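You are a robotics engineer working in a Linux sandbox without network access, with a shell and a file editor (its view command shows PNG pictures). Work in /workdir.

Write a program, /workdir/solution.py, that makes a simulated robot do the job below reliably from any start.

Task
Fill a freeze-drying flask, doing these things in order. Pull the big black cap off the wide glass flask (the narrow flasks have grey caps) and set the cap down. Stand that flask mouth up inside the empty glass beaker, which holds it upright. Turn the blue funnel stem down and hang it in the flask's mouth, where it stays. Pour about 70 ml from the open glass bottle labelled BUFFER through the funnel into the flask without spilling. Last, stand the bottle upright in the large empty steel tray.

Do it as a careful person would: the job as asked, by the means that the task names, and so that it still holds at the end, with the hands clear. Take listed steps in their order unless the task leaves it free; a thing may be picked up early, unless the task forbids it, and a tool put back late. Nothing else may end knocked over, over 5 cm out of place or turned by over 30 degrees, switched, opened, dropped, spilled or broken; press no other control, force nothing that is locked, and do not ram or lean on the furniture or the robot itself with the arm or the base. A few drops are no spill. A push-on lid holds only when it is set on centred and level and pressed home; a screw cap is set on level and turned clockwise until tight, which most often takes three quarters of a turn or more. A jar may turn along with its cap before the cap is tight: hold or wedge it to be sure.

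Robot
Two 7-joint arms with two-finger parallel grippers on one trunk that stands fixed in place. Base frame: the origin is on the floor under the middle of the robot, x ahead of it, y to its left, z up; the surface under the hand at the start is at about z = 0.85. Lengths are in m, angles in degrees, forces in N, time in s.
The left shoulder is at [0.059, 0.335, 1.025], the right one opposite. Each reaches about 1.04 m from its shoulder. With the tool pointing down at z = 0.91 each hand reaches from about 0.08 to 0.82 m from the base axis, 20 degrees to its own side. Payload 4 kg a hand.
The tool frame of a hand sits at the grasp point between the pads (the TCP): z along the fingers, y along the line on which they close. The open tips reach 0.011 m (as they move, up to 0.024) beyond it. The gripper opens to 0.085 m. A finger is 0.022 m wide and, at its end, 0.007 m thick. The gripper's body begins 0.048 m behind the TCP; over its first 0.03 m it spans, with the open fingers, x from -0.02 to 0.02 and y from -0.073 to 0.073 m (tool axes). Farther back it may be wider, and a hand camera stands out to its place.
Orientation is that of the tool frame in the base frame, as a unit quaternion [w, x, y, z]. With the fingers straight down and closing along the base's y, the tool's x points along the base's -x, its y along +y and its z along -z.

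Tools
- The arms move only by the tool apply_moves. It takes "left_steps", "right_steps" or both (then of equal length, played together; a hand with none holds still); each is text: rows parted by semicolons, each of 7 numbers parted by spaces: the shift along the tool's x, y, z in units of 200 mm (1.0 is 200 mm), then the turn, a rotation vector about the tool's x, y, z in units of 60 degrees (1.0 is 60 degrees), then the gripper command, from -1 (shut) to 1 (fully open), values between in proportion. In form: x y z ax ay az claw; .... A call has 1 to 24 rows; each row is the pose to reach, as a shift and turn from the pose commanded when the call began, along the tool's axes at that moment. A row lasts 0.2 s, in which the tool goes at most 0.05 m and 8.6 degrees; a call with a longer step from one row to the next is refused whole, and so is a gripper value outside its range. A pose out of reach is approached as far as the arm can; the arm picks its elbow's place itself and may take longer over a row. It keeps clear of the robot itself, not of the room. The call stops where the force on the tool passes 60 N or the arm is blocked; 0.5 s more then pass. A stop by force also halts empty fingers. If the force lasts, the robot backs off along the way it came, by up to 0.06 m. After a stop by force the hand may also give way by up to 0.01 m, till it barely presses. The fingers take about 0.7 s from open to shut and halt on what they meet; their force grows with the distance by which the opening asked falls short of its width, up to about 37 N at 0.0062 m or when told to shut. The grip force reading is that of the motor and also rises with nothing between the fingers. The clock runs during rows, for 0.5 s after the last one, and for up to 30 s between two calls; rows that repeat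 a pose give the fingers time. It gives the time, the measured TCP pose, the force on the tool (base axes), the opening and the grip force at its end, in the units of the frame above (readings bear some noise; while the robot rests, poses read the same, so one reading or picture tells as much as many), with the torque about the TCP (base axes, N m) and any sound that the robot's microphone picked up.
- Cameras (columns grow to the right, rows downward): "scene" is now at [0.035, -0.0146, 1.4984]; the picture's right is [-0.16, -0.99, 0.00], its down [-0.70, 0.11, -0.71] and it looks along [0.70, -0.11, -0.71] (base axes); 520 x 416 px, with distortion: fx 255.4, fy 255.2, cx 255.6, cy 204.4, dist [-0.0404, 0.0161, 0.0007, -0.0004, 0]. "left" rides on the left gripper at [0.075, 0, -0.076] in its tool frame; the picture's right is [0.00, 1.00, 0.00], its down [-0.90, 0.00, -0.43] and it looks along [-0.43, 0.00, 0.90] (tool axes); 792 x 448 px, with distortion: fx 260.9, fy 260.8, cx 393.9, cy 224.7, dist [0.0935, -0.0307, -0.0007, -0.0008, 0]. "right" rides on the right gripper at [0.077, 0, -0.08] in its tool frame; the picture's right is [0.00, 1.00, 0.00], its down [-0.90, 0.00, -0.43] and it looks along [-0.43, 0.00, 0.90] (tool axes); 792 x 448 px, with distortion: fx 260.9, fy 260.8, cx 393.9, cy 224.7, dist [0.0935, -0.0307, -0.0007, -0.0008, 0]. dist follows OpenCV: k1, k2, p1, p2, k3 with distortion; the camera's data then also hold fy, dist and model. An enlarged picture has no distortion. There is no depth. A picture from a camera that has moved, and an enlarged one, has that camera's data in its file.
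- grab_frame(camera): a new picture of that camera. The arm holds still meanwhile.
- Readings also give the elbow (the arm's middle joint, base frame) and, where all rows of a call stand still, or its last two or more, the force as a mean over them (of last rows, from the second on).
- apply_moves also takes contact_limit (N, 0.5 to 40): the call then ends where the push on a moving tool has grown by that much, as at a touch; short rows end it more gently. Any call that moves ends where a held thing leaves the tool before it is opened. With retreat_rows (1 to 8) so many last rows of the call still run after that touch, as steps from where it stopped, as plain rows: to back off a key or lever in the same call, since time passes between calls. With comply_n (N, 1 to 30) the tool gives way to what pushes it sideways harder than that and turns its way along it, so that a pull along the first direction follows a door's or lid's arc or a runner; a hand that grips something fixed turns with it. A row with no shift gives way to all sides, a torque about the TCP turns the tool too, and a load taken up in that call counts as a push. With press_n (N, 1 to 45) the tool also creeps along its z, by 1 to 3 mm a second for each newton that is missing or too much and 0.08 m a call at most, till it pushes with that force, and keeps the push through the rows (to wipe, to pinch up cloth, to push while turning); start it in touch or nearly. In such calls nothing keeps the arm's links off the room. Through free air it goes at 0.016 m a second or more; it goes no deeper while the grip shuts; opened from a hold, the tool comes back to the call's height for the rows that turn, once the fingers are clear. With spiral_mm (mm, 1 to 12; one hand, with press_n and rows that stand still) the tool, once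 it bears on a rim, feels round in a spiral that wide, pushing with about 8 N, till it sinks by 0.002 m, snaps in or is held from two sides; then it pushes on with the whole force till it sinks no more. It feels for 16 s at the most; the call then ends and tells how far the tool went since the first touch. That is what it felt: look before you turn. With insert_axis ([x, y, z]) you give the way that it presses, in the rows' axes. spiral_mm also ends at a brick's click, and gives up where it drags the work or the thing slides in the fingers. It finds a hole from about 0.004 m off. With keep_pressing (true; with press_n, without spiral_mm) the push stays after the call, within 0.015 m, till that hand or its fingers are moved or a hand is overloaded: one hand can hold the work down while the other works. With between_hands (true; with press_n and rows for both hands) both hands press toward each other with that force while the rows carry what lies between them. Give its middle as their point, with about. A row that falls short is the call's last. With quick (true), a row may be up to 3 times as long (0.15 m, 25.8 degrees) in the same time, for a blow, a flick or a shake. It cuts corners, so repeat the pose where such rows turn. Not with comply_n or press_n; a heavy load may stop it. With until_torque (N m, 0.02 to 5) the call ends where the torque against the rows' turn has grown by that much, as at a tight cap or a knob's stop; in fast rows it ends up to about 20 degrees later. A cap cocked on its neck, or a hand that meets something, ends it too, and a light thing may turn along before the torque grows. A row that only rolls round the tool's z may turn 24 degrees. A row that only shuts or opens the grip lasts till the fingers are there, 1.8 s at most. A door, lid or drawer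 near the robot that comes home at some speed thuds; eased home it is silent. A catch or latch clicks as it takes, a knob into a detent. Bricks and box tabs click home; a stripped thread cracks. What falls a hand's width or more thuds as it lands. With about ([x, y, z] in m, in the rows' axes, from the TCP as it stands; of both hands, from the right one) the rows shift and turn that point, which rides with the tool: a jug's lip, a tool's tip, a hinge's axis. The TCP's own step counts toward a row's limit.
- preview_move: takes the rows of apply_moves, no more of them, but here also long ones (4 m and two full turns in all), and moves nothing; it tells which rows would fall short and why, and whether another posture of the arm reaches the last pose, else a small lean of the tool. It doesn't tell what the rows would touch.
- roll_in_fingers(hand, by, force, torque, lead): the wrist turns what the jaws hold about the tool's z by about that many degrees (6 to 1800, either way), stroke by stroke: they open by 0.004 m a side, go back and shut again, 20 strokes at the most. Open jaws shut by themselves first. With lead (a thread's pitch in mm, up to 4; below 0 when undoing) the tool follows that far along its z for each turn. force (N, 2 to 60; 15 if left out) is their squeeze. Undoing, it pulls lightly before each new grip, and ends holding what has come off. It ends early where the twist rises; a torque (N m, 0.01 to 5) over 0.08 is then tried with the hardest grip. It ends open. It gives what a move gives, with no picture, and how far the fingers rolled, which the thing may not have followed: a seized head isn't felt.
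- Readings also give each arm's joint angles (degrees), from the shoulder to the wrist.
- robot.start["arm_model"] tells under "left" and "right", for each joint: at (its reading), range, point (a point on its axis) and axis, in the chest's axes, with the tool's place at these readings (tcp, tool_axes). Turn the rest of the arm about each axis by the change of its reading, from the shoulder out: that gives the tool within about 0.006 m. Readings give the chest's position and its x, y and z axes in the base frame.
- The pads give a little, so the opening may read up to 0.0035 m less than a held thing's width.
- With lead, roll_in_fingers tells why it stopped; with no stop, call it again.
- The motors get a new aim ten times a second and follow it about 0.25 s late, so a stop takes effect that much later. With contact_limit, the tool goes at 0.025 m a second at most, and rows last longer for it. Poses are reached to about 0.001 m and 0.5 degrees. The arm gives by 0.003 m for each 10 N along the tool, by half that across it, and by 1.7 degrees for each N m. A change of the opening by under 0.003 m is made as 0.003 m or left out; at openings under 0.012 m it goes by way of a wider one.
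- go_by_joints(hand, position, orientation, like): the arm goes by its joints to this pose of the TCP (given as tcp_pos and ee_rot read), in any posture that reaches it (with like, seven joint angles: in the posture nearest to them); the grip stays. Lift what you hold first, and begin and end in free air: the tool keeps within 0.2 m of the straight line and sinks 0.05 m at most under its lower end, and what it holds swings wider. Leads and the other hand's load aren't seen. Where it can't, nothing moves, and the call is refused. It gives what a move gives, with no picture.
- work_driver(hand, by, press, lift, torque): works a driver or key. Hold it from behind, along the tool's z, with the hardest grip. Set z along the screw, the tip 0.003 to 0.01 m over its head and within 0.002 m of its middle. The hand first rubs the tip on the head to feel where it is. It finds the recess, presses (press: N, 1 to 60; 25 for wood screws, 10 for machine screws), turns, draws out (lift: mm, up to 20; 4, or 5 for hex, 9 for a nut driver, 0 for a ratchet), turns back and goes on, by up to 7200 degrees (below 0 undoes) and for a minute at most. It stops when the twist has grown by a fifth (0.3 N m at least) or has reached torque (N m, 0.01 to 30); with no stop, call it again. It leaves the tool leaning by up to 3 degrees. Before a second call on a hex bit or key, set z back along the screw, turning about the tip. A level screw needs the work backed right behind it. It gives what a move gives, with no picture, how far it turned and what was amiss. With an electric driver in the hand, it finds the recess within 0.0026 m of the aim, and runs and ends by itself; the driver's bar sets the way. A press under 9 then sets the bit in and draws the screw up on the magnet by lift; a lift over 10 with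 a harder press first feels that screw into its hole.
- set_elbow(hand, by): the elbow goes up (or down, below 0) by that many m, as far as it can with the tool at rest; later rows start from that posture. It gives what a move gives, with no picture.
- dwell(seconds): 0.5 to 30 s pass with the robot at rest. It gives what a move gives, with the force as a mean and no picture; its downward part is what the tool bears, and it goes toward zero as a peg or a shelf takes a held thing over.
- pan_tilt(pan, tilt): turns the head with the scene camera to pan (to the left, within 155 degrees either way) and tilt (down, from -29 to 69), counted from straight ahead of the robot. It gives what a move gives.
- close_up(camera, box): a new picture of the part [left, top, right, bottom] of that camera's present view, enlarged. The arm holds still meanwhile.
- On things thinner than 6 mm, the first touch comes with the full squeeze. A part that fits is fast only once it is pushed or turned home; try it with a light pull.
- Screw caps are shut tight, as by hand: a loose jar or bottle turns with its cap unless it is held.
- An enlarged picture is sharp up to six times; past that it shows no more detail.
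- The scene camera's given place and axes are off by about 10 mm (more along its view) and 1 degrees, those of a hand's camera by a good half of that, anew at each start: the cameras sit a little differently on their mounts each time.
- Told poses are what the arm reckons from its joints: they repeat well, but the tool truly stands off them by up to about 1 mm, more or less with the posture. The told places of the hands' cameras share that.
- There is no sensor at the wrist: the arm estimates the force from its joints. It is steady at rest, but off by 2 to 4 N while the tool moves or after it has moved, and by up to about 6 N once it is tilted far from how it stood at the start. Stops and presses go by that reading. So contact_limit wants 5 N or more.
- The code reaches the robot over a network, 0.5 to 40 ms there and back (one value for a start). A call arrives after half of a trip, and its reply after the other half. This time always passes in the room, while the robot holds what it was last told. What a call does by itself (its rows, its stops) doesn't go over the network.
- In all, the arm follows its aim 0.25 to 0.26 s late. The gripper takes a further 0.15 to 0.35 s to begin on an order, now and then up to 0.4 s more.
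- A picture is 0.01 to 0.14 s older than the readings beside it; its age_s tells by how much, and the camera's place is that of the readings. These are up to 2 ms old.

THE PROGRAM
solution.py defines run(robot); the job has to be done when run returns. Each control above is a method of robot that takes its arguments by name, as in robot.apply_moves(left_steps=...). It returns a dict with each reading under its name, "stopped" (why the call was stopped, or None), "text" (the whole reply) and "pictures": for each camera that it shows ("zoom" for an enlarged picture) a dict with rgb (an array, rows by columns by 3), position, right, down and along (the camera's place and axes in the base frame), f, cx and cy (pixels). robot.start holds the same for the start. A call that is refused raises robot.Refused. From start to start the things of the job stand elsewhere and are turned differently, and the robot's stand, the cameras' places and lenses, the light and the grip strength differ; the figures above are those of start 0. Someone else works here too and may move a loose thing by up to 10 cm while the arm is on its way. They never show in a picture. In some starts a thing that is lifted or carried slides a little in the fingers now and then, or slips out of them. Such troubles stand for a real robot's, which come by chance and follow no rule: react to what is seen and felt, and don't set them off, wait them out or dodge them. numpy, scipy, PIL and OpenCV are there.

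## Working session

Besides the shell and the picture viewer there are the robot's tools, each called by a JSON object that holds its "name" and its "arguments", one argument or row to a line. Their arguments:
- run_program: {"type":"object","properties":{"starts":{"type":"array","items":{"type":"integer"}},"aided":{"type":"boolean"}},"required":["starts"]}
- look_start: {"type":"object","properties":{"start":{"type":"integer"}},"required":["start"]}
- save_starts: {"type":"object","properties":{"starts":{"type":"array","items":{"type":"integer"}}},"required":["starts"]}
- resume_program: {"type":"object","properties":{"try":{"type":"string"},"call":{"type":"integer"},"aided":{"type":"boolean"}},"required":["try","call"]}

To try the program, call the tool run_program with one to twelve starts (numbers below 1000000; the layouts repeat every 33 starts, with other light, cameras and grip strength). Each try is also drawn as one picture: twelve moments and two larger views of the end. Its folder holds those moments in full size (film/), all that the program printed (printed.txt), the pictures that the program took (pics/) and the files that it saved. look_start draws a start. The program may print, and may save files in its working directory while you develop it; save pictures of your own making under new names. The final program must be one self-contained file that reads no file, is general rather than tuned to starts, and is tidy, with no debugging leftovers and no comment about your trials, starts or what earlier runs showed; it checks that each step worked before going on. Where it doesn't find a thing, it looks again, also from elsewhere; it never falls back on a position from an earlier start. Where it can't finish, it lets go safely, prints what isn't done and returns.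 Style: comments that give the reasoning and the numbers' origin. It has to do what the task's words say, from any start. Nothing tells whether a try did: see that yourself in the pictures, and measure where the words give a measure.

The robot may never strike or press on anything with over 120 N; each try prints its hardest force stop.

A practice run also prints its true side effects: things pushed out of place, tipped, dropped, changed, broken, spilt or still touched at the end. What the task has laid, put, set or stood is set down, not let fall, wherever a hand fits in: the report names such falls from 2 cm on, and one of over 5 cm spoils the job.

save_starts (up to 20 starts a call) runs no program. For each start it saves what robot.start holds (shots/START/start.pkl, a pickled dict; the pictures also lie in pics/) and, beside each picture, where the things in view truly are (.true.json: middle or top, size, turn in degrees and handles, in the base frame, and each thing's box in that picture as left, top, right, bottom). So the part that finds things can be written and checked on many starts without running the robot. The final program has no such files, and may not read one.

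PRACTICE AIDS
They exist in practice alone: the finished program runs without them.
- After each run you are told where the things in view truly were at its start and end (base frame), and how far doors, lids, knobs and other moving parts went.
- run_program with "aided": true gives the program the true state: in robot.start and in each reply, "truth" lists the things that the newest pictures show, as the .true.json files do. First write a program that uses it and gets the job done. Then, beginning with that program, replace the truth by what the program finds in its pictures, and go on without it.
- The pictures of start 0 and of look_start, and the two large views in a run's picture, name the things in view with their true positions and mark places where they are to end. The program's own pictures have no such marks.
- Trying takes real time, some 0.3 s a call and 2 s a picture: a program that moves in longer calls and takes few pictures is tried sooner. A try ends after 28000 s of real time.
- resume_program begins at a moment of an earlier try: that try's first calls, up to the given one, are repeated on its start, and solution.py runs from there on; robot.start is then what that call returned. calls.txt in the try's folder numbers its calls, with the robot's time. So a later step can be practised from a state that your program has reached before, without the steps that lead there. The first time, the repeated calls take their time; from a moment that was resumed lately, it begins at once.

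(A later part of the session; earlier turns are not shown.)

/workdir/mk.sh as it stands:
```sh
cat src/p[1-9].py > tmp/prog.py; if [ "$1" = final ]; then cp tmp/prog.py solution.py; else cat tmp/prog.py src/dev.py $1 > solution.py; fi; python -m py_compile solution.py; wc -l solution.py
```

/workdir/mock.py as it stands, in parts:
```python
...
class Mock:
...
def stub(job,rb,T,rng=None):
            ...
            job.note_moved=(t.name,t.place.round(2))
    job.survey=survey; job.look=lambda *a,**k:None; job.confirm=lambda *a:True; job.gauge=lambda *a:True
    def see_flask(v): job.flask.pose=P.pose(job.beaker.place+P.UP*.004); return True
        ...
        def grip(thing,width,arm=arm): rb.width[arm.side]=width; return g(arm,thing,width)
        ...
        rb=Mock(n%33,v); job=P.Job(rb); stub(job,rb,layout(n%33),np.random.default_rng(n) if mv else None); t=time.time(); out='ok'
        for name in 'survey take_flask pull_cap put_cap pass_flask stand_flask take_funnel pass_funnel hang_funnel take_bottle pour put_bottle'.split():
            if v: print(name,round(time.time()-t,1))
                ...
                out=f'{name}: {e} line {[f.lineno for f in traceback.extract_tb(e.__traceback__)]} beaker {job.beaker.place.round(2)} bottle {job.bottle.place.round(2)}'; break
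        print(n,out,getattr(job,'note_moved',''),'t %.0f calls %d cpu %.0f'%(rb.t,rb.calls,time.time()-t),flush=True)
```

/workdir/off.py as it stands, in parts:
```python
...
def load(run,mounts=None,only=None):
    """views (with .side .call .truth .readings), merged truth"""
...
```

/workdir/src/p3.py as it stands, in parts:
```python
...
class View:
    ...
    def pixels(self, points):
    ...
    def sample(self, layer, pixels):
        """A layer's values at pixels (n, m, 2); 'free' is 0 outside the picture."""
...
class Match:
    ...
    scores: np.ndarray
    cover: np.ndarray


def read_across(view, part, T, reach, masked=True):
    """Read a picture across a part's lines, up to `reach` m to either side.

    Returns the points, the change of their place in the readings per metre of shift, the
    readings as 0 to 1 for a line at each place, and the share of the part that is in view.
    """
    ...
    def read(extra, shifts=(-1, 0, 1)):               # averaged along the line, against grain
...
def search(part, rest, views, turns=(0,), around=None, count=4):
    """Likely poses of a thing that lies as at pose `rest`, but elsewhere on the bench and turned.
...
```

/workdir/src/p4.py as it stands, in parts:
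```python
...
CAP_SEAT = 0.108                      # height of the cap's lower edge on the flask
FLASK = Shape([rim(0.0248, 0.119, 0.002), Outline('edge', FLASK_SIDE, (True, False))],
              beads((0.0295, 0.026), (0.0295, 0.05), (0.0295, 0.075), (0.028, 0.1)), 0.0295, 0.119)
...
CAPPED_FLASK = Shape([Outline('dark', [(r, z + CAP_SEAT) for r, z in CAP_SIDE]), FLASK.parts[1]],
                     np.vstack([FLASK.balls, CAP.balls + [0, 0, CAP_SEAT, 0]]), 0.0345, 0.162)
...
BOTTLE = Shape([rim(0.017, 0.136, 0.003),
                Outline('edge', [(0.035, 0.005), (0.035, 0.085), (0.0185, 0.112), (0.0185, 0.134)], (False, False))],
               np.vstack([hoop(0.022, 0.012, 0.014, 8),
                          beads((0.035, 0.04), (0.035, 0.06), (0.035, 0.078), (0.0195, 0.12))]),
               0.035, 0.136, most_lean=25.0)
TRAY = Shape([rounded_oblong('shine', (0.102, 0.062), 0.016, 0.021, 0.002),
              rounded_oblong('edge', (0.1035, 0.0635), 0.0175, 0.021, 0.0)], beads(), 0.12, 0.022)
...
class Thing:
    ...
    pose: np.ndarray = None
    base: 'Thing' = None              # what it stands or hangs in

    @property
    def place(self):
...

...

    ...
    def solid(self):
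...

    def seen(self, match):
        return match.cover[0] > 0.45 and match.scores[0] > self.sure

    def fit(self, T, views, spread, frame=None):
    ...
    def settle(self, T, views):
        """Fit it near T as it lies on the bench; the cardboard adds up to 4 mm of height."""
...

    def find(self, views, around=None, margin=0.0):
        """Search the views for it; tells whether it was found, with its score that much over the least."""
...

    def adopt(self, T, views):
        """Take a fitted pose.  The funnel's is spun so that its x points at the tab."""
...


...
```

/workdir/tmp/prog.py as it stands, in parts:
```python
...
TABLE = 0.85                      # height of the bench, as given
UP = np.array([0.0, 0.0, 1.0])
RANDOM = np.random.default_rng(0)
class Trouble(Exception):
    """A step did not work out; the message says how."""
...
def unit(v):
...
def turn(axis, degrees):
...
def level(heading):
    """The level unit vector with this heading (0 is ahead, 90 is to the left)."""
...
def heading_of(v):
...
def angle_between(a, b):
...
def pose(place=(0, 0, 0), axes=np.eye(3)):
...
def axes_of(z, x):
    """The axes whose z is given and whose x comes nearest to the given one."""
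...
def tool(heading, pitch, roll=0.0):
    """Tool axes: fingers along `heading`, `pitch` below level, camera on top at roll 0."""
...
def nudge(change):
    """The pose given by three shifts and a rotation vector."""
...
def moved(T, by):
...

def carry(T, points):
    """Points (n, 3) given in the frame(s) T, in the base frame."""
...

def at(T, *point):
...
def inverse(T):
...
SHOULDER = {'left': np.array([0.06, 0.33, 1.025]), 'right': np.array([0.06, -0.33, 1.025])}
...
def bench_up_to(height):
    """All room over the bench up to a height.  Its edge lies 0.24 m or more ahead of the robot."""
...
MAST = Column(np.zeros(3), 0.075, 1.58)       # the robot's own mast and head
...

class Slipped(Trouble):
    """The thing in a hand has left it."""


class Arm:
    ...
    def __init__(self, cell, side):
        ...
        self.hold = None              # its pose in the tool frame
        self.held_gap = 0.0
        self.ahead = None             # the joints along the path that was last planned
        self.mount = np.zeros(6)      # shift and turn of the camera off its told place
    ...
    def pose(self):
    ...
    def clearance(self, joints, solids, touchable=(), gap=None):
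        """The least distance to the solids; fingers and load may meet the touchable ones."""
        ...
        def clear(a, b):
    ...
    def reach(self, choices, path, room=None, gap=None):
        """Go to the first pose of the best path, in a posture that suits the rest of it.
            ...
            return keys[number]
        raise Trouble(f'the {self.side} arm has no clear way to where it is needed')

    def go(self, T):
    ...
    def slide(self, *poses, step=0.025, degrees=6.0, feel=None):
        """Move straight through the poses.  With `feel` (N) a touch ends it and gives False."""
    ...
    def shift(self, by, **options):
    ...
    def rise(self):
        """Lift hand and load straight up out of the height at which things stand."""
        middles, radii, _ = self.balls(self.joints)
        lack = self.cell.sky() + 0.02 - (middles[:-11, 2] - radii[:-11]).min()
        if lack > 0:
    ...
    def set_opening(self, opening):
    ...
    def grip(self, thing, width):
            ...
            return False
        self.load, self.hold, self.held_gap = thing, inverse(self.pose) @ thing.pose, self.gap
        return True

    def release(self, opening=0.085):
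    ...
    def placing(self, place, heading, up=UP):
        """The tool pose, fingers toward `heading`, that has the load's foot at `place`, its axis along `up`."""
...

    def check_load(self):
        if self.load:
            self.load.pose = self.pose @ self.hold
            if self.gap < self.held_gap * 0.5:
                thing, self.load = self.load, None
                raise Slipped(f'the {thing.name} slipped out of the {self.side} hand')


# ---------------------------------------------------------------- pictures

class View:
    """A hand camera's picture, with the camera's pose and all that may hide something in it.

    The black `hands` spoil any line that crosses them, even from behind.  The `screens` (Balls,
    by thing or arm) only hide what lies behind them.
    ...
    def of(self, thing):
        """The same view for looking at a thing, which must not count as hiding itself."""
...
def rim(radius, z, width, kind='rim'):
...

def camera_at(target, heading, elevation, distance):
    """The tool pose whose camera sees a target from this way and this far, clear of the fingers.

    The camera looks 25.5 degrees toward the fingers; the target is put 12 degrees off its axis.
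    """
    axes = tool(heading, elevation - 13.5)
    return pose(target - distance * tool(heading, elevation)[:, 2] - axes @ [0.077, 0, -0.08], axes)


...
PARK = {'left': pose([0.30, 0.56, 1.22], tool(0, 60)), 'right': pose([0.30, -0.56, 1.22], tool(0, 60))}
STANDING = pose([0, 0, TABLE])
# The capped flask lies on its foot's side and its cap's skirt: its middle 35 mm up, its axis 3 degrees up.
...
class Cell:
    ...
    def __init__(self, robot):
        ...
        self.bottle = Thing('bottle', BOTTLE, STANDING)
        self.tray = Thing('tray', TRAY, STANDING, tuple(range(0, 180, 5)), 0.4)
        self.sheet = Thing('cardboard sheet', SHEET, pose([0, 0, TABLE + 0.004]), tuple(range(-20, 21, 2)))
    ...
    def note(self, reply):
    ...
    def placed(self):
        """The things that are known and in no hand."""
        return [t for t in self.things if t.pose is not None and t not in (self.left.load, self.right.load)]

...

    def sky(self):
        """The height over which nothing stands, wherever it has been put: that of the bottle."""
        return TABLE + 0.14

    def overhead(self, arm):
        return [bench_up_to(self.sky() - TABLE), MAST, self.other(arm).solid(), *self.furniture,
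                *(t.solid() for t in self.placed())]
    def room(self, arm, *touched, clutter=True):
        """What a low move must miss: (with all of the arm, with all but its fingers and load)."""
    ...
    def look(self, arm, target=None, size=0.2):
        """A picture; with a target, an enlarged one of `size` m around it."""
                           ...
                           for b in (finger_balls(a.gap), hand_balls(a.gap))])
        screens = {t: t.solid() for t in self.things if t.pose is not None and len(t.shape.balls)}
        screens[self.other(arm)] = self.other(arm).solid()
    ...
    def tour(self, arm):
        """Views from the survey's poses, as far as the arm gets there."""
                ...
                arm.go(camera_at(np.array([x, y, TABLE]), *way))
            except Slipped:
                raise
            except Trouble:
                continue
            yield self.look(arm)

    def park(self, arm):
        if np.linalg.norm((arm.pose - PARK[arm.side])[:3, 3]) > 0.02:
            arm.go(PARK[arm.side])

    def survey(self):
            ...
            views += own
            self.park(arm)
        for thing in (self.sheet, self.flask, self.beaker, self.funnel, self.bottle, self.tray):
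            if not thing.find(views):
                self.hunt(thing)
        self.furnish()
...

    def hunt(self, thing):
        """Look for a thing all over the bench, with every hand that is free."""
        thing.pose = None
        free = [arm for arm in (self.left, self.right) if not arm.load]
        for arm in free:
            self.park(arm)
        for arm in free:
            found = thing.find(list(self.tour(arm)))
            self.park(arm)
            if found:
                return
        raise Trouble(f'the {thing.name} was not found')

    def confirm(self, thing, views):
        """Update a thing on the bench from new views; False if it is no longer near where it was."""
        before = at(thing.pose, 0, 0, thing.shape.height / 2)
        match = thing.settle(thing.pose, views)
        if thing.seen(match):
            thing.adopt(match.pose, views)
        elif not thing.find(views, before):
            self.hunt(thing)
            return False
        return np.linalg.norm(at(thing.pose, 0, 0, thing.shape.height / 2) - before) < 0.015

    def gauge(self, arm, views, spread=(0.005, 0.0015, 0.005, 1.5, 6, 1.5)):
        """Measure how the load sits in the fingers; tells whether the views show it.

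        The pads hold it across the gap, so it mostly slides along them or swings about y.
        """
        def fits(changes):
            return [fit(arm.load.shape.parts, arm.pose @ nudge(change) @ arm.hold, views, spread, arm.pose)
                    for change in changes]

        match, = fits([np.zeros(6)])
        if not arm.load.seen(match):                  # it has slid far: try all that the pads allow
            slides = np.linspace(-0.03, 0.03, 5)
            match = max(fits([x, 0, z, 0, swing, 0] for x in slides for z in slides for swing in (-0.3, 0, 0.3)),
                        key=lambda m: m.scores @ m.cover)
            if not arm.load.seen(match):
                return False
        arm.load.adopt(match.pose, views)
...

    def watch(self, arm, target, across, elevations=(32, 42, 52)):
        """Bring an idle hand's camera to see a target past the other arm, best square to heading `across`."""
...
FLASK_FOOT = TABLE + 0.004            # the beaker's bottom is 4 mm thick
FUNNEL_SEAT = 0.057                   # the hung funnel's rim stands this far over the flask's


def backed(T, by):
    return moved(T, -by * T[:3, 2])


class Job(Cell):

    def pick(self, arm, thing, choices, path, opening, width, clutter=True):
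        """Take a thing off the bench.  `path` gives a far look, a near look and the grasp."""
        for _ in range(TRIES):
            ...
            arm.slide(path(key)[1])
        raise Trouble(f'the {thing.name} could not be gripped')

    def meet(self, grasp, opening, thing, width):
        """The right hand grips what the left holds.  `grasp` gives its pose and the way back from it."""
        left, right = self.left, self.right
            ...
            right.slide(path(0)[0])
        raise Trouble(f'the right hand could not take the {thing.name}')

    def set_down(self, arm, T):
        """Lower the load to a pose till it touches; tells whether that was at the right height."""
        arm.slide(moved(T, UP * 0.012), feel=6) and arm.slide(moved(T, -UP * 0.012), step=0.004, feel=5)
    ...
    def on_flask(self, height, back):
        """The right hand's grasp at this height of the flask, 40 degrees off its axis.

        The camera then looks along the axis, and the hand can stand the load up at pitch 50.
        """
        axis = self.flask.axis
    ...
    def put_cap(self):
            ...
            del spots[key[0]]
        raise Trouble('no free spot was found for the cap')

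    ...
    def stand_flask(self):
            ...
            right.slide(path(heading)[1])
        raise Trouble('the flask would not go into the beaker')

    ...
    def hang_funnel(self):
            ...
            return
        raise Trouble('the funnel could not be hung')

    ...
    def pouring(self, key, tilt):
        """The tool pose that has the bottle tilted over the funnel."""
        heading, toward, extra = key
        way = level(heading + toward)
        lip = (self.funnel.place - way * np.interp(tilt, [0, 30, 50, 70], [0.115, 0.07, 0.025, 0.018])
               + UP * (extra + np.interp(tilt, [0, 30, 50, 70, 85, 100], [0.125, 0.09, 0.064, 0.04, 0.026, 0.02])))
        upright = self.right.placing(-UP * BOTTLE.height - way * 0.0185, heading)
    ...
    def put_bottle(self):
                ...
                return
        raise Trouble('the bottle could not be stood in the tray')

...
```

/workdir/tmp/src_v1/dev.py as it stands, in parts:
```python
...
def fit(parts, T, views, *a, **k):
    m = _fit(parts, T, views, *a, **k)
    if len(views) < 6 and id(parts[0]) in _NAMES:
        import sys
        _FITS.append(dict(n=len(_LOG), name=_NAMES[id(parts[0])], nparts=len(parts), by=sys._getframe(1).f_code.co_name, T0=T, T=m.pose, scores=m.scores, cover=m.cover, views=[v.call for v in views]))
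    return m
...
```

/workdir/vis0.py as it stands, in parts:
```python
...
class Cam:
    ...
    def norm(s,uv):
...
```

```bash
cd /workdir && cat > ed.py <<'E'
def sub(f,old,new,cnt=1):
    f=f'/workdir/src/{f}.py'; s=open(f).read(); assert s.count(old)>=1,(f,old); open(f,'w').write(s.replace(old,new) if cnt==0 else s.replace(old,new,cnt))
def span(f,a,b,new):
    f=f'/workdir/src/{f}.py'; s=open(f).read(); i=s.index(a); j=s.index(b,i) if b else len(s); open(f,'w').write(s[:i]+new+s[j:])
E
python - <<'E'
from ed import *
sub('p3','''    cover: np.ndarray

''','''    cover: np.ndarray

    @property
    def merit(self):
        """For choosing among fits: the first part counts double, and a mere glimpse less."""
        return (self.scores[0] + self.scores.sum()) * self.cover[0] / (self.cover[0] + 0.25)

''')
span('p4',"    def find(self, views, around=None, margin=0.0):","    def adopt(self",'''    def find(self, views, near=None):
        """Search the views for it, all over or near its former pose; tells whether it was found."""
        around = None if near is None else near[:3, 3]
        matches = [self.settle(T, views) for T in search(self.shape.parts[0], self.rest, views, self.turns, around)]
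        best = max(filter(self.seen, matches), key=lambda m: m.merit, default=None)
        if near is not None:
            # Most often it has not moved, so there a fainter sight of it will do.
            same = self.settle(near, views)
            if self.seen(same, 0.65) and (best is None or same.merit > 0.9 * best.merit):
                best = same
        if best:
            self.adopt(best.pose, views)
        return best is not None

''')
sub('p4','''    def seen(self, match):
        return match.cover[0] > 0.45 and match.scores[0] > self.sure
''','''    def seen(self, match, share=1.0):
        return match.cover[0] > 0.45 * share and match.scores[0] > self.sure * share
''')

sub('p5','''def camera_at(target, heading, elevation, distance):''','''def camera_at(target, heading, elevation, distance, roll=0):''')
sub('p5','''    The camera looks 25.5 degrees toward the fingers; the target is put 12 degrees off its axis.
    """
    axes = tool(heading, elevation - 13.5)
''','''    The camera looks 25.5 degrees toward the fingers; the target is put 12 degrees off its axis.
    With a roll of 180 the camera hangs under the hand, and so gets lower.
    """
    axes = tool(heading, elevation - 13.5 * math.cos(math.radians(roll)), roll)
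''')
sub('p5',"self.tray = Thing('tray', TRAY, STANDING, tuple(range(0, 180, 5)), 0.4)","self.tray = Thing('tray', TRAY, STANDING, tuple(range(0, 180, 5)))")
sub('p5',"""    def park(self, arm):
        if np.linalg.norm((arm.pose - PARK[arm.side])[:3, 3]) > 0.02:
            arm.go(PARK[arm.side])
""","""    def circle_round(self, arm, target):
        \"\"\"Views of a place from up to three sides.\"\"\"
        choices = {key: key[2] / 0.1 for key in itertools.product(range(-180, 180, 20), (50, 65, 80), (0.36, 0.44))}
        for _ in range(3):
            try:
                heading, *_ = arm.reach(choices, lambda key: [camera_at(target, *key)])
            except NoWay:
                return
            yield self.look(arm)
            choices = {key: cost for key, cost in choices.items() if level(key[0]) @ level(heading) < 0.7}

    def park(self, arm):
        \"\"\"Take an arm out of the way; a load keeps its lean.\"\"\"
        place = PARK[arm.side][:3, 3]
        if np.linalg.norm(arm.pose[:3, 3] - place) < 0.02:
            return
        if arm.load:
            arm.rise()
            axes = arm.pose[:3, :3]
            arm.reach({spin: 0 for spin in range(-180, 180, 20)}, lambda spin: [pose(place, turn(UP, spin) @ axes)])
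        else:
            arm.go(PARK[arm.side])
""")
sub('p5',"""            except Slipped:
                raise
            except Trouble:
                continue""","""            except NoWay:
                continue""")
sub('p5',"""            if not thing.find(views):
                self.hunt(thing)""","""            if not thing.find(views):
                self.hunt(thing)""")
span('p5',"    def hunt(self, thing):","    def gauge(self",'''    def hunt(self, thing):
        """Look for a thing with each free hand: first round its last known place, then all over the bench."""
        last, thing.pose = thing.pose, None
        place = np.zeros(3) if last is None else np.array([*last[:2, 3], TABLE + 0.03])
        free = sorted((arm for arm in (self.left, self.right) if not arm.load),
                      key=lambda arm: np.linalg.norm(SHOULDER[arm.side] - place))
        for near, arm in itertools.product([None] if last is None else [last, None], free):
            self.park(self.other(arm))
            if thing.find(list(self.tour(arm) if near is None else self.circle_round(arm, place)), near):
                self.park(arm)
                return
        raise Trouble(f'the {thing.name} was not found')

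    def confirm(self, thing, views):
        """Update a thing on the bench and its neighbours from new views; False if any has been moved."""
        before = {t: t.middle for t in self.placed() if t.base is None}
        for other in before:
            if other is not thing and other is not self.tray:       # the tray is in nobody's way
                match = other.settle(other.pose, views)
                if match.cover[0] > 0.7 and not other.seen(match, 0.5):
                    other.find(views, other.pose)
        in_sight = thing.find(views, thing.pose)
        # After a move, one sight is too little to go by.
        if not in_sight or np.linalg.norm(thing.middle - before[thing]) > 0.015:
            self.hunt(thing)
            in_sight = False
        shifted = {t: t.middle - middle for t, middle in before.items() if np.linalg.norm(t.middle - middle) > 0.015}
        for rider in self.placed():
            if rider.base in shifted:
                rider.pose = moved(rider.pose, shifted[rider.base])
        return in_sight and not shifted

    def make_sure(self, check, target):
        """Whether `check` passes on the present views or, failing that, on views from other sides."""
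        if check([self.look(self.left), self.look(self.right)]):
            return True
        for arm in (self.left, self.right):
            if not arm.load:
                self.park(self.other(arm))
                if check(list(self.circle_round(arm, target))):
                    return True
        return False

''')
sub('p5',"""            return [fit(arm.load.shape.parts, arm.pose @ nudge(change) @ arm.hold, views, spread, arm.pose)
                    for change in changes]
""","""            return [arm.load.fit(arm.pose @ nudge(change) @ arm.hold, views, spread, arm.pose) for change in changes]
""")
sub('p5',"key=lambda m: m.scores @ m.cover)","key=lambda m: m.merit)")
span('p5',"    def watch(self",None,'''    def watch(self, arm, target, elevation, across=None):
        """Bring an idle hand's camera to see a target past the other arm, and out of its way.

        It looks down by about `elevation` and, if it can, square to the heading `across`.
        """
        worker = self.other(arm)
        swept = worker.solid(np.vstack([worker.ahead[::2], worker.ahead[-1:]]))
        screens = [worker.solid(worker.ahead[[0, -1]]), *self.furniture,
                   *(t.solid() for t in self.placed() if np.linalg.norm((t.place - target)[:2]) > 0.03)]
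        choices = {}
        for heading, lift, distance in itertools.product(range(-180, 180, 15), (0, 10, 20), (0.30, 0.38, 0.46, 0.56)):
            sight = target - tool(heading, elevation + lift)[:, 2] * np.linspace(0.1, distance, 12)[:, None]
            free = min(s.distance(sight).min() for s in screens)
            skew = 0 if across is None else 3 * (level(heading) @ level(across)) ** 2
            for roll in (0, 180)[:1 + (elevation + lift < 45)] * bool(free > 0.01):
                choices[heading, elevation + lift, distance, roll] = (
                    skew + distance / 0.12 + lift / 8 + max(0.05 - free, 0) / 0.015 + roll / 360)
        arm.reach(choices, lambda key: [camera_at(target, *key)], (self.overhead(arm) + [swept], []))
''')

sub('p2','''class Slipped(Trouble):
    """The thing in a hand has left it."""
''','''class NoWay(Trouble):
    """No clear way was found; the arm has not left the free air."""


class Slipped(Trouble):
    """The thing in a hand has left it."""
''')
sub('p2',"raise Trouble(f'the {self.side} arm has no clear way","raise NoWay(f'the {self.side} arm has no clear way")
sub('p2',"        self.held_gap = 0.0\n","")
sub('p2',"        self.load, self.hold, self.held_gap = thing, inverse(self.pose) @ thing.pose, self.gap\n","        self.load, self.hold = thing, inverse(self.pose) @ thing.pose\n        thing.base, thing.lost = None, False\n")
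span('p2',"    def check_load(self):",None,'''    def check_load(self):
        """Carry the load's pose along, and notice if it is gone."""
        if not self.load:
            return
        self.load.pose = self.pose @ self.hold
        if self.cell.readings['stopped'] or self.gap < self.last_gap - 0.002:
            stopped = self.cell.readings['stopped']
            self.cell.note({**self.cell.robot.dwell(seconds=1.0), 'stopped': stopped})    # empty fingers shut
        self.last_gap = self.gap
        if self.gap < 0.0015:
            thing, self.load = self.load, None
            thing.lost = thing is not self.cell.other(self).load
            raise Slipped(f'the {thing.name} slipped out of the {self.side} hand')
''')
sub('p2',"        self.ahead = None ","        self.last_gap = 0.0\n        self.ahead = None ")
sub('p2',"        thing.base, thing.lost = None, False\n","        self.last_gap, thing.base = self.gap, None\n")
sub('p4',"    base: 'Thing' = None              # what it stands or hangs in\n","    base: 'Thing' = None              # what it stands or hangs in\n    lost: bool = False                # it has dropped; its pose is where it was last held\n")
sub('p2','''        """Lift hand and load straight up out of the height at which things stand."""
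''','''        """Back away from the other hand, and lift hand and load out of the height at which things stand."""
        if not self.load and self.clearance(self.joints, [self.cell.other(self).solid()]) < 0.01:
            self.slide(backed(self.pose, 0.07))
''')
sub('p1','''def carry(T, points):''','''def backed(T, by):
    return moved(T, -by * T[:3, 2])


def carry(T, points):''')
sub('p5',"if t.pose is not None and t not in (self.left.load, self.right.load)]","if t.pose is not None and not t.lost\n                and t not in (self.left.load, self.right.load)]")
sub('p5',"screens = {t: t.solid() for t in self.things if t.pose is not None and len(t.shape.balls)}","screens = {t: t.solid() for t in [*self.placed(), self.left.load, self.right.load] if t and len(t.shape.balls)}")
sub('p5',"""        last, thing.pose = thing.pose, None
""","""        last, thing.lost = thing.pose, True
""")
sub('p5',"""                self.park(arm)
                return
        raise Trouble(f'the {thing.name} was not found')""","""                thing.lost = False
                self.park(arm)
                return
        raise Trouble(f'the {thing.name} was not found')""")
E
cat > src/p6.py <<'E'


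# ---------------------------------------------------------------- the amount in the flask

WANTED = 70.0
BORE = 0.0275                         # the flask's inner radius: its wall is 2 mm thick
ML_PER_DEGREE = 6.3                   # what the bottle gives near 90 degrees of tilt; 7.5 at the most


def flask_volume(height):
    """The ml in the flask at a level over its foot: its bottom takes 3.5 mm and its rounding 8.6 ml."""
    return math.pi * BORE ** 2 * (height - 0.0035) * 1e6 - 8.6


def read_flask(empty, now, foot):
    """Compare two views of the flask from one place: (whether it is wet, its ml or None).

    Liquid darkens what is seen through its surface and brightens what is seen through its
    side, so that its front edge is a clear step in the difference of the pictures.  A second
    such step lies at the rounded bottom, and hides levels under 20 mm.
    """
    heights = np.arange(0, 0.07, 0.00025)
    facing = heading_of(empty.eye - foot)
    wall = foot + heights[:, None, None] * UP + BORE * np.array([level(facing + a) for a in range(-50, 51)])
    profiles = []
    for aside in np.arange(-0.004, 0.0045, 0.001):    # the flask has this much play in the beaker
        points = wall + aside * level(facing + 90)
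        change = now.sample('grey', now.pixels(points)) - empty.sample('grey', empty.pixels(points))
        change -= np.median(change[:12])
        # Medians along the edge pass over print, graduations and glints.
        profiles.append(sum(np.median(-gaussian_filter1d(change, s, axis=0, order=1), 1) * s * 1.25 for s in (2.5, 6)))
    wet = np.percentile(abs(gaussian_filter1d(change, 3, axis=0))[30:200, 20:-20], 85) > 0.04
    steps = max(profiles, key=lambda p: p[heights > 0.02].max()) * (heights > 0.02) * (heights < 0.065)
    print('   steps', round(float(np.percentile(abs(gaussian_filter1d(change, 3, axis=0))[30:200, 20:-20], 85)), 3),
          round(steps.max(), 3), heights[steps.argmax()], end=' ')
    if not wet or steps.max() < 0.045:
        return wet, None
    # The 4 mm of glass in front, of index 1.47, make the edge seem lower than it is.
    height = heights[steps.argmax()]
    down = math.radians(90 - angle_between(empty.eye - wall[steps.argmax(), 50], UP))
    return wet, flask_volume(height + 0.004 * (math.tan(down) - math.tan(math.asin(math.sin(down) / 1.47))))


# ---------------------------------------------------------------- the job

TRIES = 5
FUNNEL_SEAT = 0.055                   # the hung funnel's rim stands this far over the flask's


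class Job(Cell):

    def __init__(self, robot):
        super().__init__(robot)
        self.poured = 0.0

    def pick(self, arm, thing, choices, path, opening, width, clutter=True):
        """Take a thing off the bench.  `path` gives a far look, a near look and the grasp."""
        for _ in range(TRIES + 2):
            if thing.lost:
                self.hunt(thing)
            self.park(self.other(arm))
            key = arm.reach(choices(), lambda key: [*path(key), moved(path(key)[2], UP * 0.14)],
                            self.room(arm, thing, clutter=clutter), opening)
            arm.set_opening(opening)
            if not self.confirm(thing, [self.look(arm)]):
                continue
            arm.slide(path(key)[1])
            if not self.confirm(thing, [self.look(arm)]):
                continue
            _, near, grasp = path(key)
            if arm.slide(grasp, feel=8) and arm.grip(thing, width):
                hold, lay = arm.hold, thing.pose
                arm.shift(UP * 0.03, step=0.01)
                arm.rise()
                if self.gauge(arm, [self.look(arm)]) and np.linalg.norm((arm.hold @ inverse(hold))[:3, 3]) < 0.012:
                    return
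                # It has slid in the fingers: put it back and take it anew.
                print('  regrip', thing.name)
                arm.slide(moved(grasp, -UP * 0.003), feel=5)
                arm.release(opening)
                thing.pose = lay
            arm.slide(near)
        raise Trouble(f'the {thing.name} could not be gripped')

    def meet(self, grasp, opening, thing, width):
        """The right hand grips what the left holds.  `grasp` gives its pose and the way back from it."""
        left, right = self.left, self.right

        def path(_=None):
            T, back = grasp()
            return [moved(T, back * 0.13), moved(T, back * 0.06), T]

        for _ in range(TRIES):
            # The hands' places to each other are fixed by design; the room must be clear.
            right.reach({0: 0}, path, ([bench_up_to(TALLEST), MAST, *self.furniture], []))
            right.set_opening(opening)
            for leg in (1, 2):
                if not (self.gauge(left, [self.look(left), self.look(right)]) and right.slide(path()[leg], feel=8)):
                    break
            else:
                if thing is self.cap:
                    thing.pose = self.flask.pose @ pose([0, 0, CAP_SEAT])
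                if right.grip(thing, width):
                    return
            right.slide(path()[0])
        raise Trouble(f'the right hand could not take the {thing.name}')

    def set_down(self, arm, T):
        """Lower the load to a pose till it touches; tells whether that was at the right height."""
        if arm.slide(moved(T, UP * 0.012), feel=6):
            arm.slide(moved(T, -UP * 0.012), step=0.004, feel=5)
        return -0.011 < (arm.pose - T)[2, 3] < 0.008

    # ---- flask and cap

    def present_flask(self):
        """Have the flask in the left hand in front of the trunk, its mouth 50 degrees up toward the right."""
        left, flask = self.left, self.flask

        def path(pitch):
            # Across the flask's middle, leaning back toward its foot for reach, so that the
            # camera looks at the cap.  Under 55 degrees the palm would meet the glass.
            axes = tool(heading_of(flask.axis), pitch)
            T = backed(pose(at(flask.pose, 0, 0, 0.06), axes), np.interp(pitch, [55, 65], [0.007, 0.003]))
            return [backed(T, 0.18), backed(T, 0.07), T]

        if left.load is not flask:
            # Open to 76 mm only: a narrow flask lies close beside it.
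            self.pick(left, flask, lambda: {p: abs(p - 67) / 10 for p in (55, 60, 65, 70, 80, 90, 100)},
                      path, 0.076, 0.059, clutter=False)
        left.go(pose([0.48, 0.05, 1.14], tool(-90, math.degrees(math.atan2(left.hold[0, 2], left.hold[2, 2])) - 50)))

    def on_flask(self, height, back):
        """The right hand's grasp at this height of the flask, 40 degrees off its axis.

        The camera then looks along the axis, and the hand can stand the load up at pitch 50.
        """
        axis = self.flask.axis
        over = unit(UP - axis * axis[2])
        fingers = -axis * math.cos(math.radians(40)) + over * math.sin(math.radians(40))
        return pose(at(self.flask.pose, 0, 0, height) - over * back, axes_of(fingers, UP))

    def pull_cap(self):
        left, right, flask = self.left, self.right, self.flask
        self.present_flask()
        for _ in range(TRIES):
            self.meet(lambda: (T := self.on_flask(0.155, 0), -T[:3, 2]), 0.06, self.cap, 0.036)
            seated, self.sounds = right.pose, ''
            right.shift(flask.axis * 0.036, step=0.004)       # the skirt overlaps the neck by 11 mm
            flask.shape, flask.sure = FLASK, 0.25
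            views = [self.look(left)]
            if self.gauge(left, views) or 'pop' in self.sounds:
                self.gauge(right, views)
                right.shift(flask.axis * 0.05)
                return
            flask.shape, flask.sure = CAPPED_FLASK, 0.35
            right.slide(seated, feel=8)
            right.release(0.06)
            right.slide(backed(right.pose, 0.13))
        raise Trouble('the cap would not come off')

    def put_cap(self):
        """Stand the cap on the bare corner of the cardboard."""
        right, cap = self.right, self.cap
        spots = {(x, y): at(self.sheet.pose, x, y, 0) for x in (0.06, 0.11, 0.16, 0.21) for y in (0.07, 0.13, 0.19)}

        def path(key):
            T = right.placing(spots[key[0]], key[1])
            return [moved(T, UP * 0.18), moved(T, UP * 0.08), T]

        for _ in range(TRIES):
            if right.load is not cap:                 # it has dropped, and is down
                return
            # Far from the bottle, so that the hand has room there later.
            choices = {(spot, heading): -min(np.linalg.norm(place - self.bottle.place), 0.3) / 0.05
                       for spot, place in spots.items() for heading in range(0, 91, 15)}
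            key = right.reach(choices, path, self.room(right))
            views = [self.look(right)]
            if not self.confirm(None, views):
                continue
            right.slide(path(key)[1])
            if self.set_down(right, path(key)[2]):
                right.release(0.06)
                right.shift(UP * 0.08)
                cap.pose = pose(spots[key[0]])
                if not self.make_sure(lambda views: cap.find(views, cap.pose), cap.place):
                    raise Trouble('the cap is not where it was set down')
                return
            del spots[key[0]]
        raise Trouble('no free spot was found for the cap')

    def pass_flask(self):
        left, right = self.left, self.right
        if left.load is not self.flask:
            self.present_flask()
        # At the neck, so that the pads end 12 mm over the beaker's rim.
        self.meet(lambda: (self.on_flask(0.124, 0.004), self.flask.axis), 0.075, self.flask, 0.052)
        left.release()
        left.slide(backed(left.pose, 0.15))

    def stand_flask(self):
        left, right, flask, beaker = self.left, self.right, self.flask, self.beaker

        def path(heading):
            T = right.placing(beaker.place + UP * 0.004, heading)     # the beaker's bottom is 4 mm thick
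            return [moved(T, UP * 0.17), moved(T, UP * 0.11), T]

        if right.load is not flask:
            self.pass_flask()
        for _ in range(TRIES):
            self.park(left)
            # The flask may swing between the pads.  With the right hand heading forward, the left
            # camera can see that from the side.
            heading = right.reach({h: abs(h - 15) / 25 for h in range(-30, 151, 15)}, path, self.room(right, beaker))
            self.watch(left, beaker.place + UP * 0.11, 30, heading)
            if self.aim(path, heading, lambda views: self.confirm(beaker, views), beaker.place + UP * 0.14):
                if self.set_down(right, path(heading)[2]):
                    right.release(0.075)
                    right.shift(UP * 0.08)
                    flask.base = beaker
                    if not self.make_sure(self.see_flask, beaker.place + UP * 0.1):
                        raise Trouble('the flask is not seen in the beaker')
                    return
                right.slide(path(heading)[1])
        raise Trouble('the flask would not go into the beaker')

    def aim(self, path, key, check, target, spread=None):
        """From the path's first pose to its second, correcting for the goal and the hold as seen at both."""
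        for _ in range(2):
            views = [self.look(self.left, target, 0.3), self.look(self.right)]
            if not (check(views) and self.gauge(self.right, views, spread)):
                return False
            self.right.slide(path(key)[1])
        return True

    def see_flask(self, views):
        """Update the beaker and the flask that stands in it; tells whether the flask is there."""
        beaker, flask = self.beaker, self.flask
        if not beaker.find(views, beaker.pose):
            return False
        # Only its rim is clear of the beaker's glass.
        match = fit(FLASK.parts[:1], pose(beaker.place + UP * 0.004), [view.of(flask) for view in views],
                    [0.003, 0.003, 0.001, 0, 0, 0])
        flask.pose = match.pose
        return flask.seen(match)

    # ---- funnel

    def take_funnel(self):
        funnel = self.funnel

        def choices():
            # The right hand will pinch the wall on the side of the tool's +y: the tab must be elsewhere.
            return {(heading, pitch): (90 - pitch) / 10 + 0.5 * (tool(heading, 90)[:, 1] @ funnel.pose[:3, 0])
                    for heading in range(-180, 180, 15) for pitch in (90, 75, 60)
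                    if angle_between(tool(heading, 90)[:, 1], funnel.pose[:3, 0]) > 60}

        def path(key):
            T = pose(at(funnel.pose, 0, 0, 0.102), tool(*key))
            return [moved(T, UP * 0.18), moved(T, UP * 0.07), T]

        self.pick(self.left, funnel, choices, path, 0.05, 0.018)

    def pass_funnel(self):
        left, right, funnel = self.left, self.right, self.funnel

        def grasp():
            # The wall on the robot's side, 6 mm in from the rim.  Between the pads it comes to
            # lie 32 degrees off the axis.
            out = unit(np.cross(UP, funnel.axis))
            wall = funnel.axis * math.cos(math.radians(32)) - out * math.sin(math.radians(32))
            return pose(at(funnel.pose, 0, 0, 0.003) + out * 0.0555 + wall * 0.006, axes_of(wall, UP)), -wall

        if left.load is not funnel:
            self.take_funnel()
        left.go(pose([0.52, 0.16, 1.17], tool(-70, math.degrees(math.atan2(-left.hold[0, 2], -left.hold[2, 2])))))
        self.meet(grasp, 0.043, funnel, 0.008)
        left.release(0.05)
        left.slide(backed(left.pose, 0.1))
        self.gauge(right, [self.look(left), self.look(right)], PINCHED)
        left.slide(backed(left.pose, 0.05))

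    def hang_funnel(self):
        left, right, funnel, flask, beaker = self.left, self.right, self.funnel, self.flask, self.beaker

        def path(heading):
            # It is let go 3 mm over its seat: pushed home, it would tip flask and beaker.
            T = right.placing(at(flask.pose, 0, 0, FLASK.height + FUNNEL_SEAT + 0.003), heading, -UP)
            return [moved(T, UP * 0.115), moved(T, UP * 0.08), T, backed(T, 0.06)]

        if right.load is not funnel:
            self.pass_funnel()
        for _ in range(TRIES):
            self.park(left)
            heading = right.reach({h: 0 for h in range(-90, 211, 15)}, path, self.room(right, beaker, flask))
            self.watch(left, beaker.place + UP * 0.13, 30, heading)
            if self.aim(path, heading, lambda views: self.confirm(beaker, views) and self.see_flask(views),
                        beaker.place + UP * 0.17, PINCHED):
                right.slide(path(heading)[2], feel=6)
                if (right.pose - path(heading)[2])[2, 3] < 0.005:
                    right.release(0.024)
                    right.slide(backed(right.pose, 0.06), step=0.01)
                    funnel.base = beaker
                    if not self.make_sure(self.see_funnel, funnel.middle):
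                        funnel.base, funnel.lost = None, True
                        raise Trouble('the funnel did not stay in the flask')
                    return
                right.slide(path(heading)[1])
        raise Trouble('the funnel could not be hung')

    def see_funnel(self, views):
        """Update the hung funnel; tells whether it sits in the flask's mouth."""
        funnel, mouth = self.funnel, at(self.flask.pose, 0, 0, FLASK.height)
        match = funnel.fit(funnel.pose, views, [0.003, 0.003, 0.003, 5, 5, 0], pose(mouth))
        if not funnel.seen(match) or np.linalg.norm(at(match.pose, 0, 0, FUNNEL_SEAT) - mouth) > 0.014:
            return False
        funnel.adopt(match.pose, views)
        return True

    # ---- bottle

    def take_bottle(self):
        bottle = self.bottle

        def path(key):
            # At 54 mm, near the middle of its weight, and a little short of its axis for the palm's sake.
            T = pose(at(bottle.pose, 0, 0, 0.054) - 0.003 * level(key[0]), tool(*key))
            back = level(key[0])
            return [moved(T, UP * 0.15 - back * 0.11), moved(T, UP * 0.04 - back * 0.075), T]

        if self.right.load is not bottle:
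            choices = {(heading, pitch): (pitch - 24) / 8 for heading in range(-75, 166, 15) for pitch in (24, 30, 36)}
            self.pick(self.right, bottle, lambda: choices, path, 0.085, 0.07)

    def pouring(self, key, tilt):
        """The tool pose that has the bottle tilted over the funnel.

        `key` holds the fingers' heading, the way of the tilt from there, and extra height.  The lip
        closes in on the funnel as the bottle's belly swings up; the stream's arc takes up the last 18 mm.
        """
        heading, toward, extra = key
        way = level(heading + toward)
        lip = (self.funnel.place - way * np.interp(tilt, [0, 30, 50, 70], [0.115, 0.07, 0.025, 0.018])
               + UP * (extra + np.interp(tilt, [0, 30, 50, 70, 85, 100], [0.125, 0.09, 0.064, 0.04, 0.026, 0.02])))
        upright = self.right.placing(-UP * BOTTLE.height - way * 0.0185, heading)
        return pose(lip, turn(np.cross(UP, way), tilt)) @ upright

    def pour(self):
        left, right = self.left, self.right

        def path(key):
            return [self.pouring(key, tilt) for tilt in (0, 30, 50, 70, 85, 106)]

        def in_order():
            views = [self.look(left), self.look(right)]
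            return self.confirm(self.beaker, views) and self.see_funnel(views) and self.gauge(right, views)

        self.take_bottle()
        for _ in range(TRIES):
            self.park(left)
            key = right.reach({(h, t, e): e / 0.01 + (90 - abs(t)) / 50 for h in range(-15, 151, 15)
                               for t in (90, 65, -65, -90) for e in (0, 0.01)}, path, self.room(right))
            self.watch(left, self.flask.place + UP * 0.03, 30)
            if not in_order():
                continue
            # Even a full bottle keeps its contents up to 55 degrees.
            right.slide(*path(key)[:3], degrees=4)
            try:
                if in_order():
                    return self.dose(key)
            finally:
                tilt = angle_between(self.bottle.axis, UP)
                if right.load and tilt > 10:
                    right.slide(self.pouring(key, tilt - 8), degrees=1.5)
                    right.slide(*(self.pouring(key, t) for t in (85, 70, 50, 30, 0) if t < tilt - 8), degrees=4)
        raise Trouble('the bottle could not be brought over the funnel')

    def dose(self, key):
        """Tilt on in steps, each small enough not to overshoot, and read the flask after each."""
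        left, right, foot = self.left, self.right, self.flask.place
        empty = self.look(left, foot + UP * 0.035, 0.11)
        tilt, step, wet = 56.0, 4.0, False
        while self.poured < WANTED - 2.5:
            if tilt > 106:
                raise Trouble(f'the bottle gave only about {self.poured:.0f} ml')
            tilt += step
            right.slide(self.pouring(key, tilt), degrees=1)
            # The stream takes some seconds to die down, which matters only near the end.
            self.note(self.robot.dwell(seconds=2 if not wet else 4 if self.poured < 35 else 8))
            was_wet, (wet, amount) = wet, read_flask(empty, self.look(left, foot + UP * 0.035, 0.11), foot)
            wet = wet or was_wet
            # Where the level cannot be read, or reads absurdly, the bottle's geometry tells.
            guess = self.poured + ML_PER_DEGREE * step * (wet + was_wet) / 2
            self.poured = amount if amount is not None and abs(amount - guess) < 20 else guess
            print('tilt %.1f guess %.0f read' % (tilt, guess), amount and round(amount, 1))
            if wet:
                step = float(np.clip((WANTED - self.poured) / 7.5, 0.4, 3.0))

    def put_bottle(self):
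        left, right, bottle, tray = self.left, self.right, self.bottle, self.tray

        def path(heading):
            T = right.placing(tray.place + UP * 0.001, heading)
            return [moved(T, UP * 0.18), moved(T, UP * 0.045), T, moved(T, UP * 0.04 - level(heading) * 0.075)]

        def stands_in_tray(views):
            if not (bottle.find(views, bottle.pose) and tray.find(views, tray.pose)):
                return False
            # The tray's floor is 190 by 110 mm, and the bottle 70 mm wide.
            return (abs(at(inverse(tray.pose), *bottle.place)[:2]) < [0.062, 0.022]).all()

        self.take_bottle()
        for _ in range(TRIES):
            self.park(left)
            heading = right.reach({h: 0 for h in range(-75, 166, 15)}, path, self.room(right, tray))
            self.watch(left, tray.place, 45, heading)
            if self.aim(path, heading, lambda views: self.confirm(tray, views[:1]), tray.place + UP * 0.06):
                if self.set_down(right, path(heading)[2]):
                    right.release()
                    right.slide(path(heading)[3], step=0.01)
                    if not self.make_sure(stands_in_tray, tray.place):
                        raise Trouble('the bottle does not stand well in the tray')
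                    return
                right.slide(path(heading)[1])
        raise Trouble('the bottle could not be stood in the tray')


def run(robot):
    job = Job(robot)
    steps = [(job.survey, 'finding the things'), (job.pull_cap, 'pulling the cap off'),
             (job.put_cap, 'setting the cap down'), (job.stand_flask, 'standing the flask in the beaker'),
             (job.hang_funnel, 'hanging the funnel in the flask'), (job.pour, 'pouring 70 ml'),
             (job.put_bottle, 'standing the bottle in the tray')]
    for number, (step, _) in enumerate(steps):
        for _ in range(3):
            try:
                step()
                break
            except Trouble as trouble:
                print(f'Trouble: {trouble}.')
        else:
            print('Not done:', '; '.join(name for _, name in steps[number:]))
            return
    job.park(job.left)
    job.park(job.right)
    print(f'Done; the flask holds about {job.poured:.0f} ml.')
E
python - <<'E'
from ed import *
sub('p5','''    def sky(self):
        """The height over which nothing stands, wherever it has been put: that of the bottle."""
        return TABLE + 0.14

''','')
sub('p5',"bench_up_to(self.sky() - TABLE)","bench_up_to(TALLEST)")
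sub('p2',"self.cell.sky() + 0.02","TABLE + TALLEST + 0.02")
sub('p1',"UP = np.array","TALLEST = 0.14                    # no loose thing on it is higher: the bottle measures 0.136\nUP = np.array")
sub('p5',"    def gauge(self, arm, views, spread=(0.005, 0.0015, 0.005, 1.5, 6, 1.5)):","    def gauge(self, arm, views, spread=None):")
sub('p5','''        The pads hold it across the gap, so it mostly slides along them or swings about y.
        """
''','''        """
''')
sub('p5','''tells whether the views show it.

        """
''','''tells whether the views show it."""
        spread = spread or CLAMPED

''')
sub('p5',"STANDING = pose(","""# How far a load may be off its reckoned hold, as shifts and turns in the tool's axes.  Clamped
# across, it mostly slides along the pads or swings about y; pinched by its wall, it also rocks.
CLAMPED, PINCHED = (0.005, 0.0015, 0.005, 1.5, 6, 1.5), (0.004, 0.002, 0.004, 5, 6, 5)
STANDING = pose(""")
sub('p5','''        """Update a thing on the bench and its neighbours from new views; False if any has been moved."""''','''        """Update a thing on the bench (or None) and its neighbours from new views; False if any has moved."""''')
sub('p5','''        in_sight = thing.find(views, thing.pose)
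        # After a move, one sight is too little to go by.
        if not in_sight or np.linalg.norm(thing.middle - before[thing]) > 0.015:
            self.hunt(thing)
            in_sight = False
''','''        in_place = thing is None or (thing.find(views, thing.pose)
                                     and np.linalg.norm(thing.middle - before[thing]) < 0.015)
        if not in_place:              # after a move, one sight is too little to go by
            self.hunt(thing)
''')
sub('p5',"        return in_sight and not shifted","        return in_place and not shifted")
sub('dev',"by=sys._getframe(1).f_code.co_name","by='<'.join(sys._getframe(k).f_code.co_name[:7] for k in (2, 3, 4))")
sub('dev',"    if len(views) < 6 and id","    if 0 < len(views) < 6 and id")
E
python - <<'E'
s=open('/workdir/mock.py').read()
s=s.replace("job.gauge=lambda *a:True","job.gauge=lambda *a:True; job.make_sure=lambda c,t:(job.see_flask(0) if c==job.see_flask else True)")
s=s.replace("job.confirm=lambda *a:True","job.confirm=lambda *a:True; job.dose=lambda k:job.right.slide(job.pouring(k,70),job.pouring(k,85),job.pouring(k,100))")
s=s.replace("'survey take_flask pull_cap put_cap pass_flask stand_flask take_funnel pass_funnel hang_funnel take_bottle pour put_bottle'","'survey pull_cap put_cap stand_flask hang_funnel pour put_bottle'")
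s=s.replace("job.look=lambda *a,**k:None;","job.look=lambda *a,**k:(job.notes.append(a[1:] and (round(90-float(P.angle_between(P.at(a[0].pose,.077,0,-.08)-a[1],P.UP))),round(P.heading_of(a[1]-P.at(a[0].pose,.077,0,-.08))-P.heading_of(job.right.pose[:3,2])),round(float(np.linalg.norm(P.at(a[0].pose,.077,0,-.08)-a[1])),2))),None)[1]; job.notes=[];")
s=s.replace("job.dose=lambda k:job.right.slide(","job.dose=lambda k:job.look(job.left,job.flask.place+P.UP*.03) or job.right.slide(")
s=s.replace("'t %.0f calls","[n for n in job.notes if n][1:][::2][:2]+[n for n in job.notes if n][4:6],'t %.0f calls")
open('/workdir/mock.py','w').write(s)
E
sh mk.sh; (python mock.py 0 2 4 6 & python mock.py 1 3 5 7; wait) 2>&1 | tail -30
```

```text
1791 solution.py
1 ok  [(25, -105, 0.29), (23, -105, 0.28), (30, -106, 0.38), (39, -45, 0.42)] t 264 calls 109 cpu 14
0 ok  [(25, -105, 0.29), (25, -120, 0.36), (30, -106, 0.38), (39, -90, 0.42)] t 282 calls 118 cpu 16
3 ok  [(25, -105, 0.29), (23, -90, 0.28), (30, -151, 0.38), (39, -105, 0.42)] t 272 calls 116 cpu 15
2 ok  [(25, -105, 0.29), (23, -105, 0.28), (30, -181, 0.38), (39, -105, 0.42)] t 276 calls 119 cpu 18
5 ok  [(25, -105, 0.29), (23, -105, 0.28), (30, -121, 0.38), (40, -105, 0.52)] t 285 calls 118 cpu 16
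4 ok  [(25, -105, 0.29), (25, -120, 0.36), (30, -106, 0.38), (40, -105, 0.52)] t 274 calls 119 cpu 18
7 ok  [(25, -105, 0.29), (23, -90, 0.28), (30, -151, 0.38), (49, -135, 0.33)] t 265 calls 114 cpu 13
6 ok  [(25, -105, 0.29), (23, -90, 0.28), (30, -76, 0.38), (40, -90, 0.52)] t 300 calls 129 cpu 18
```

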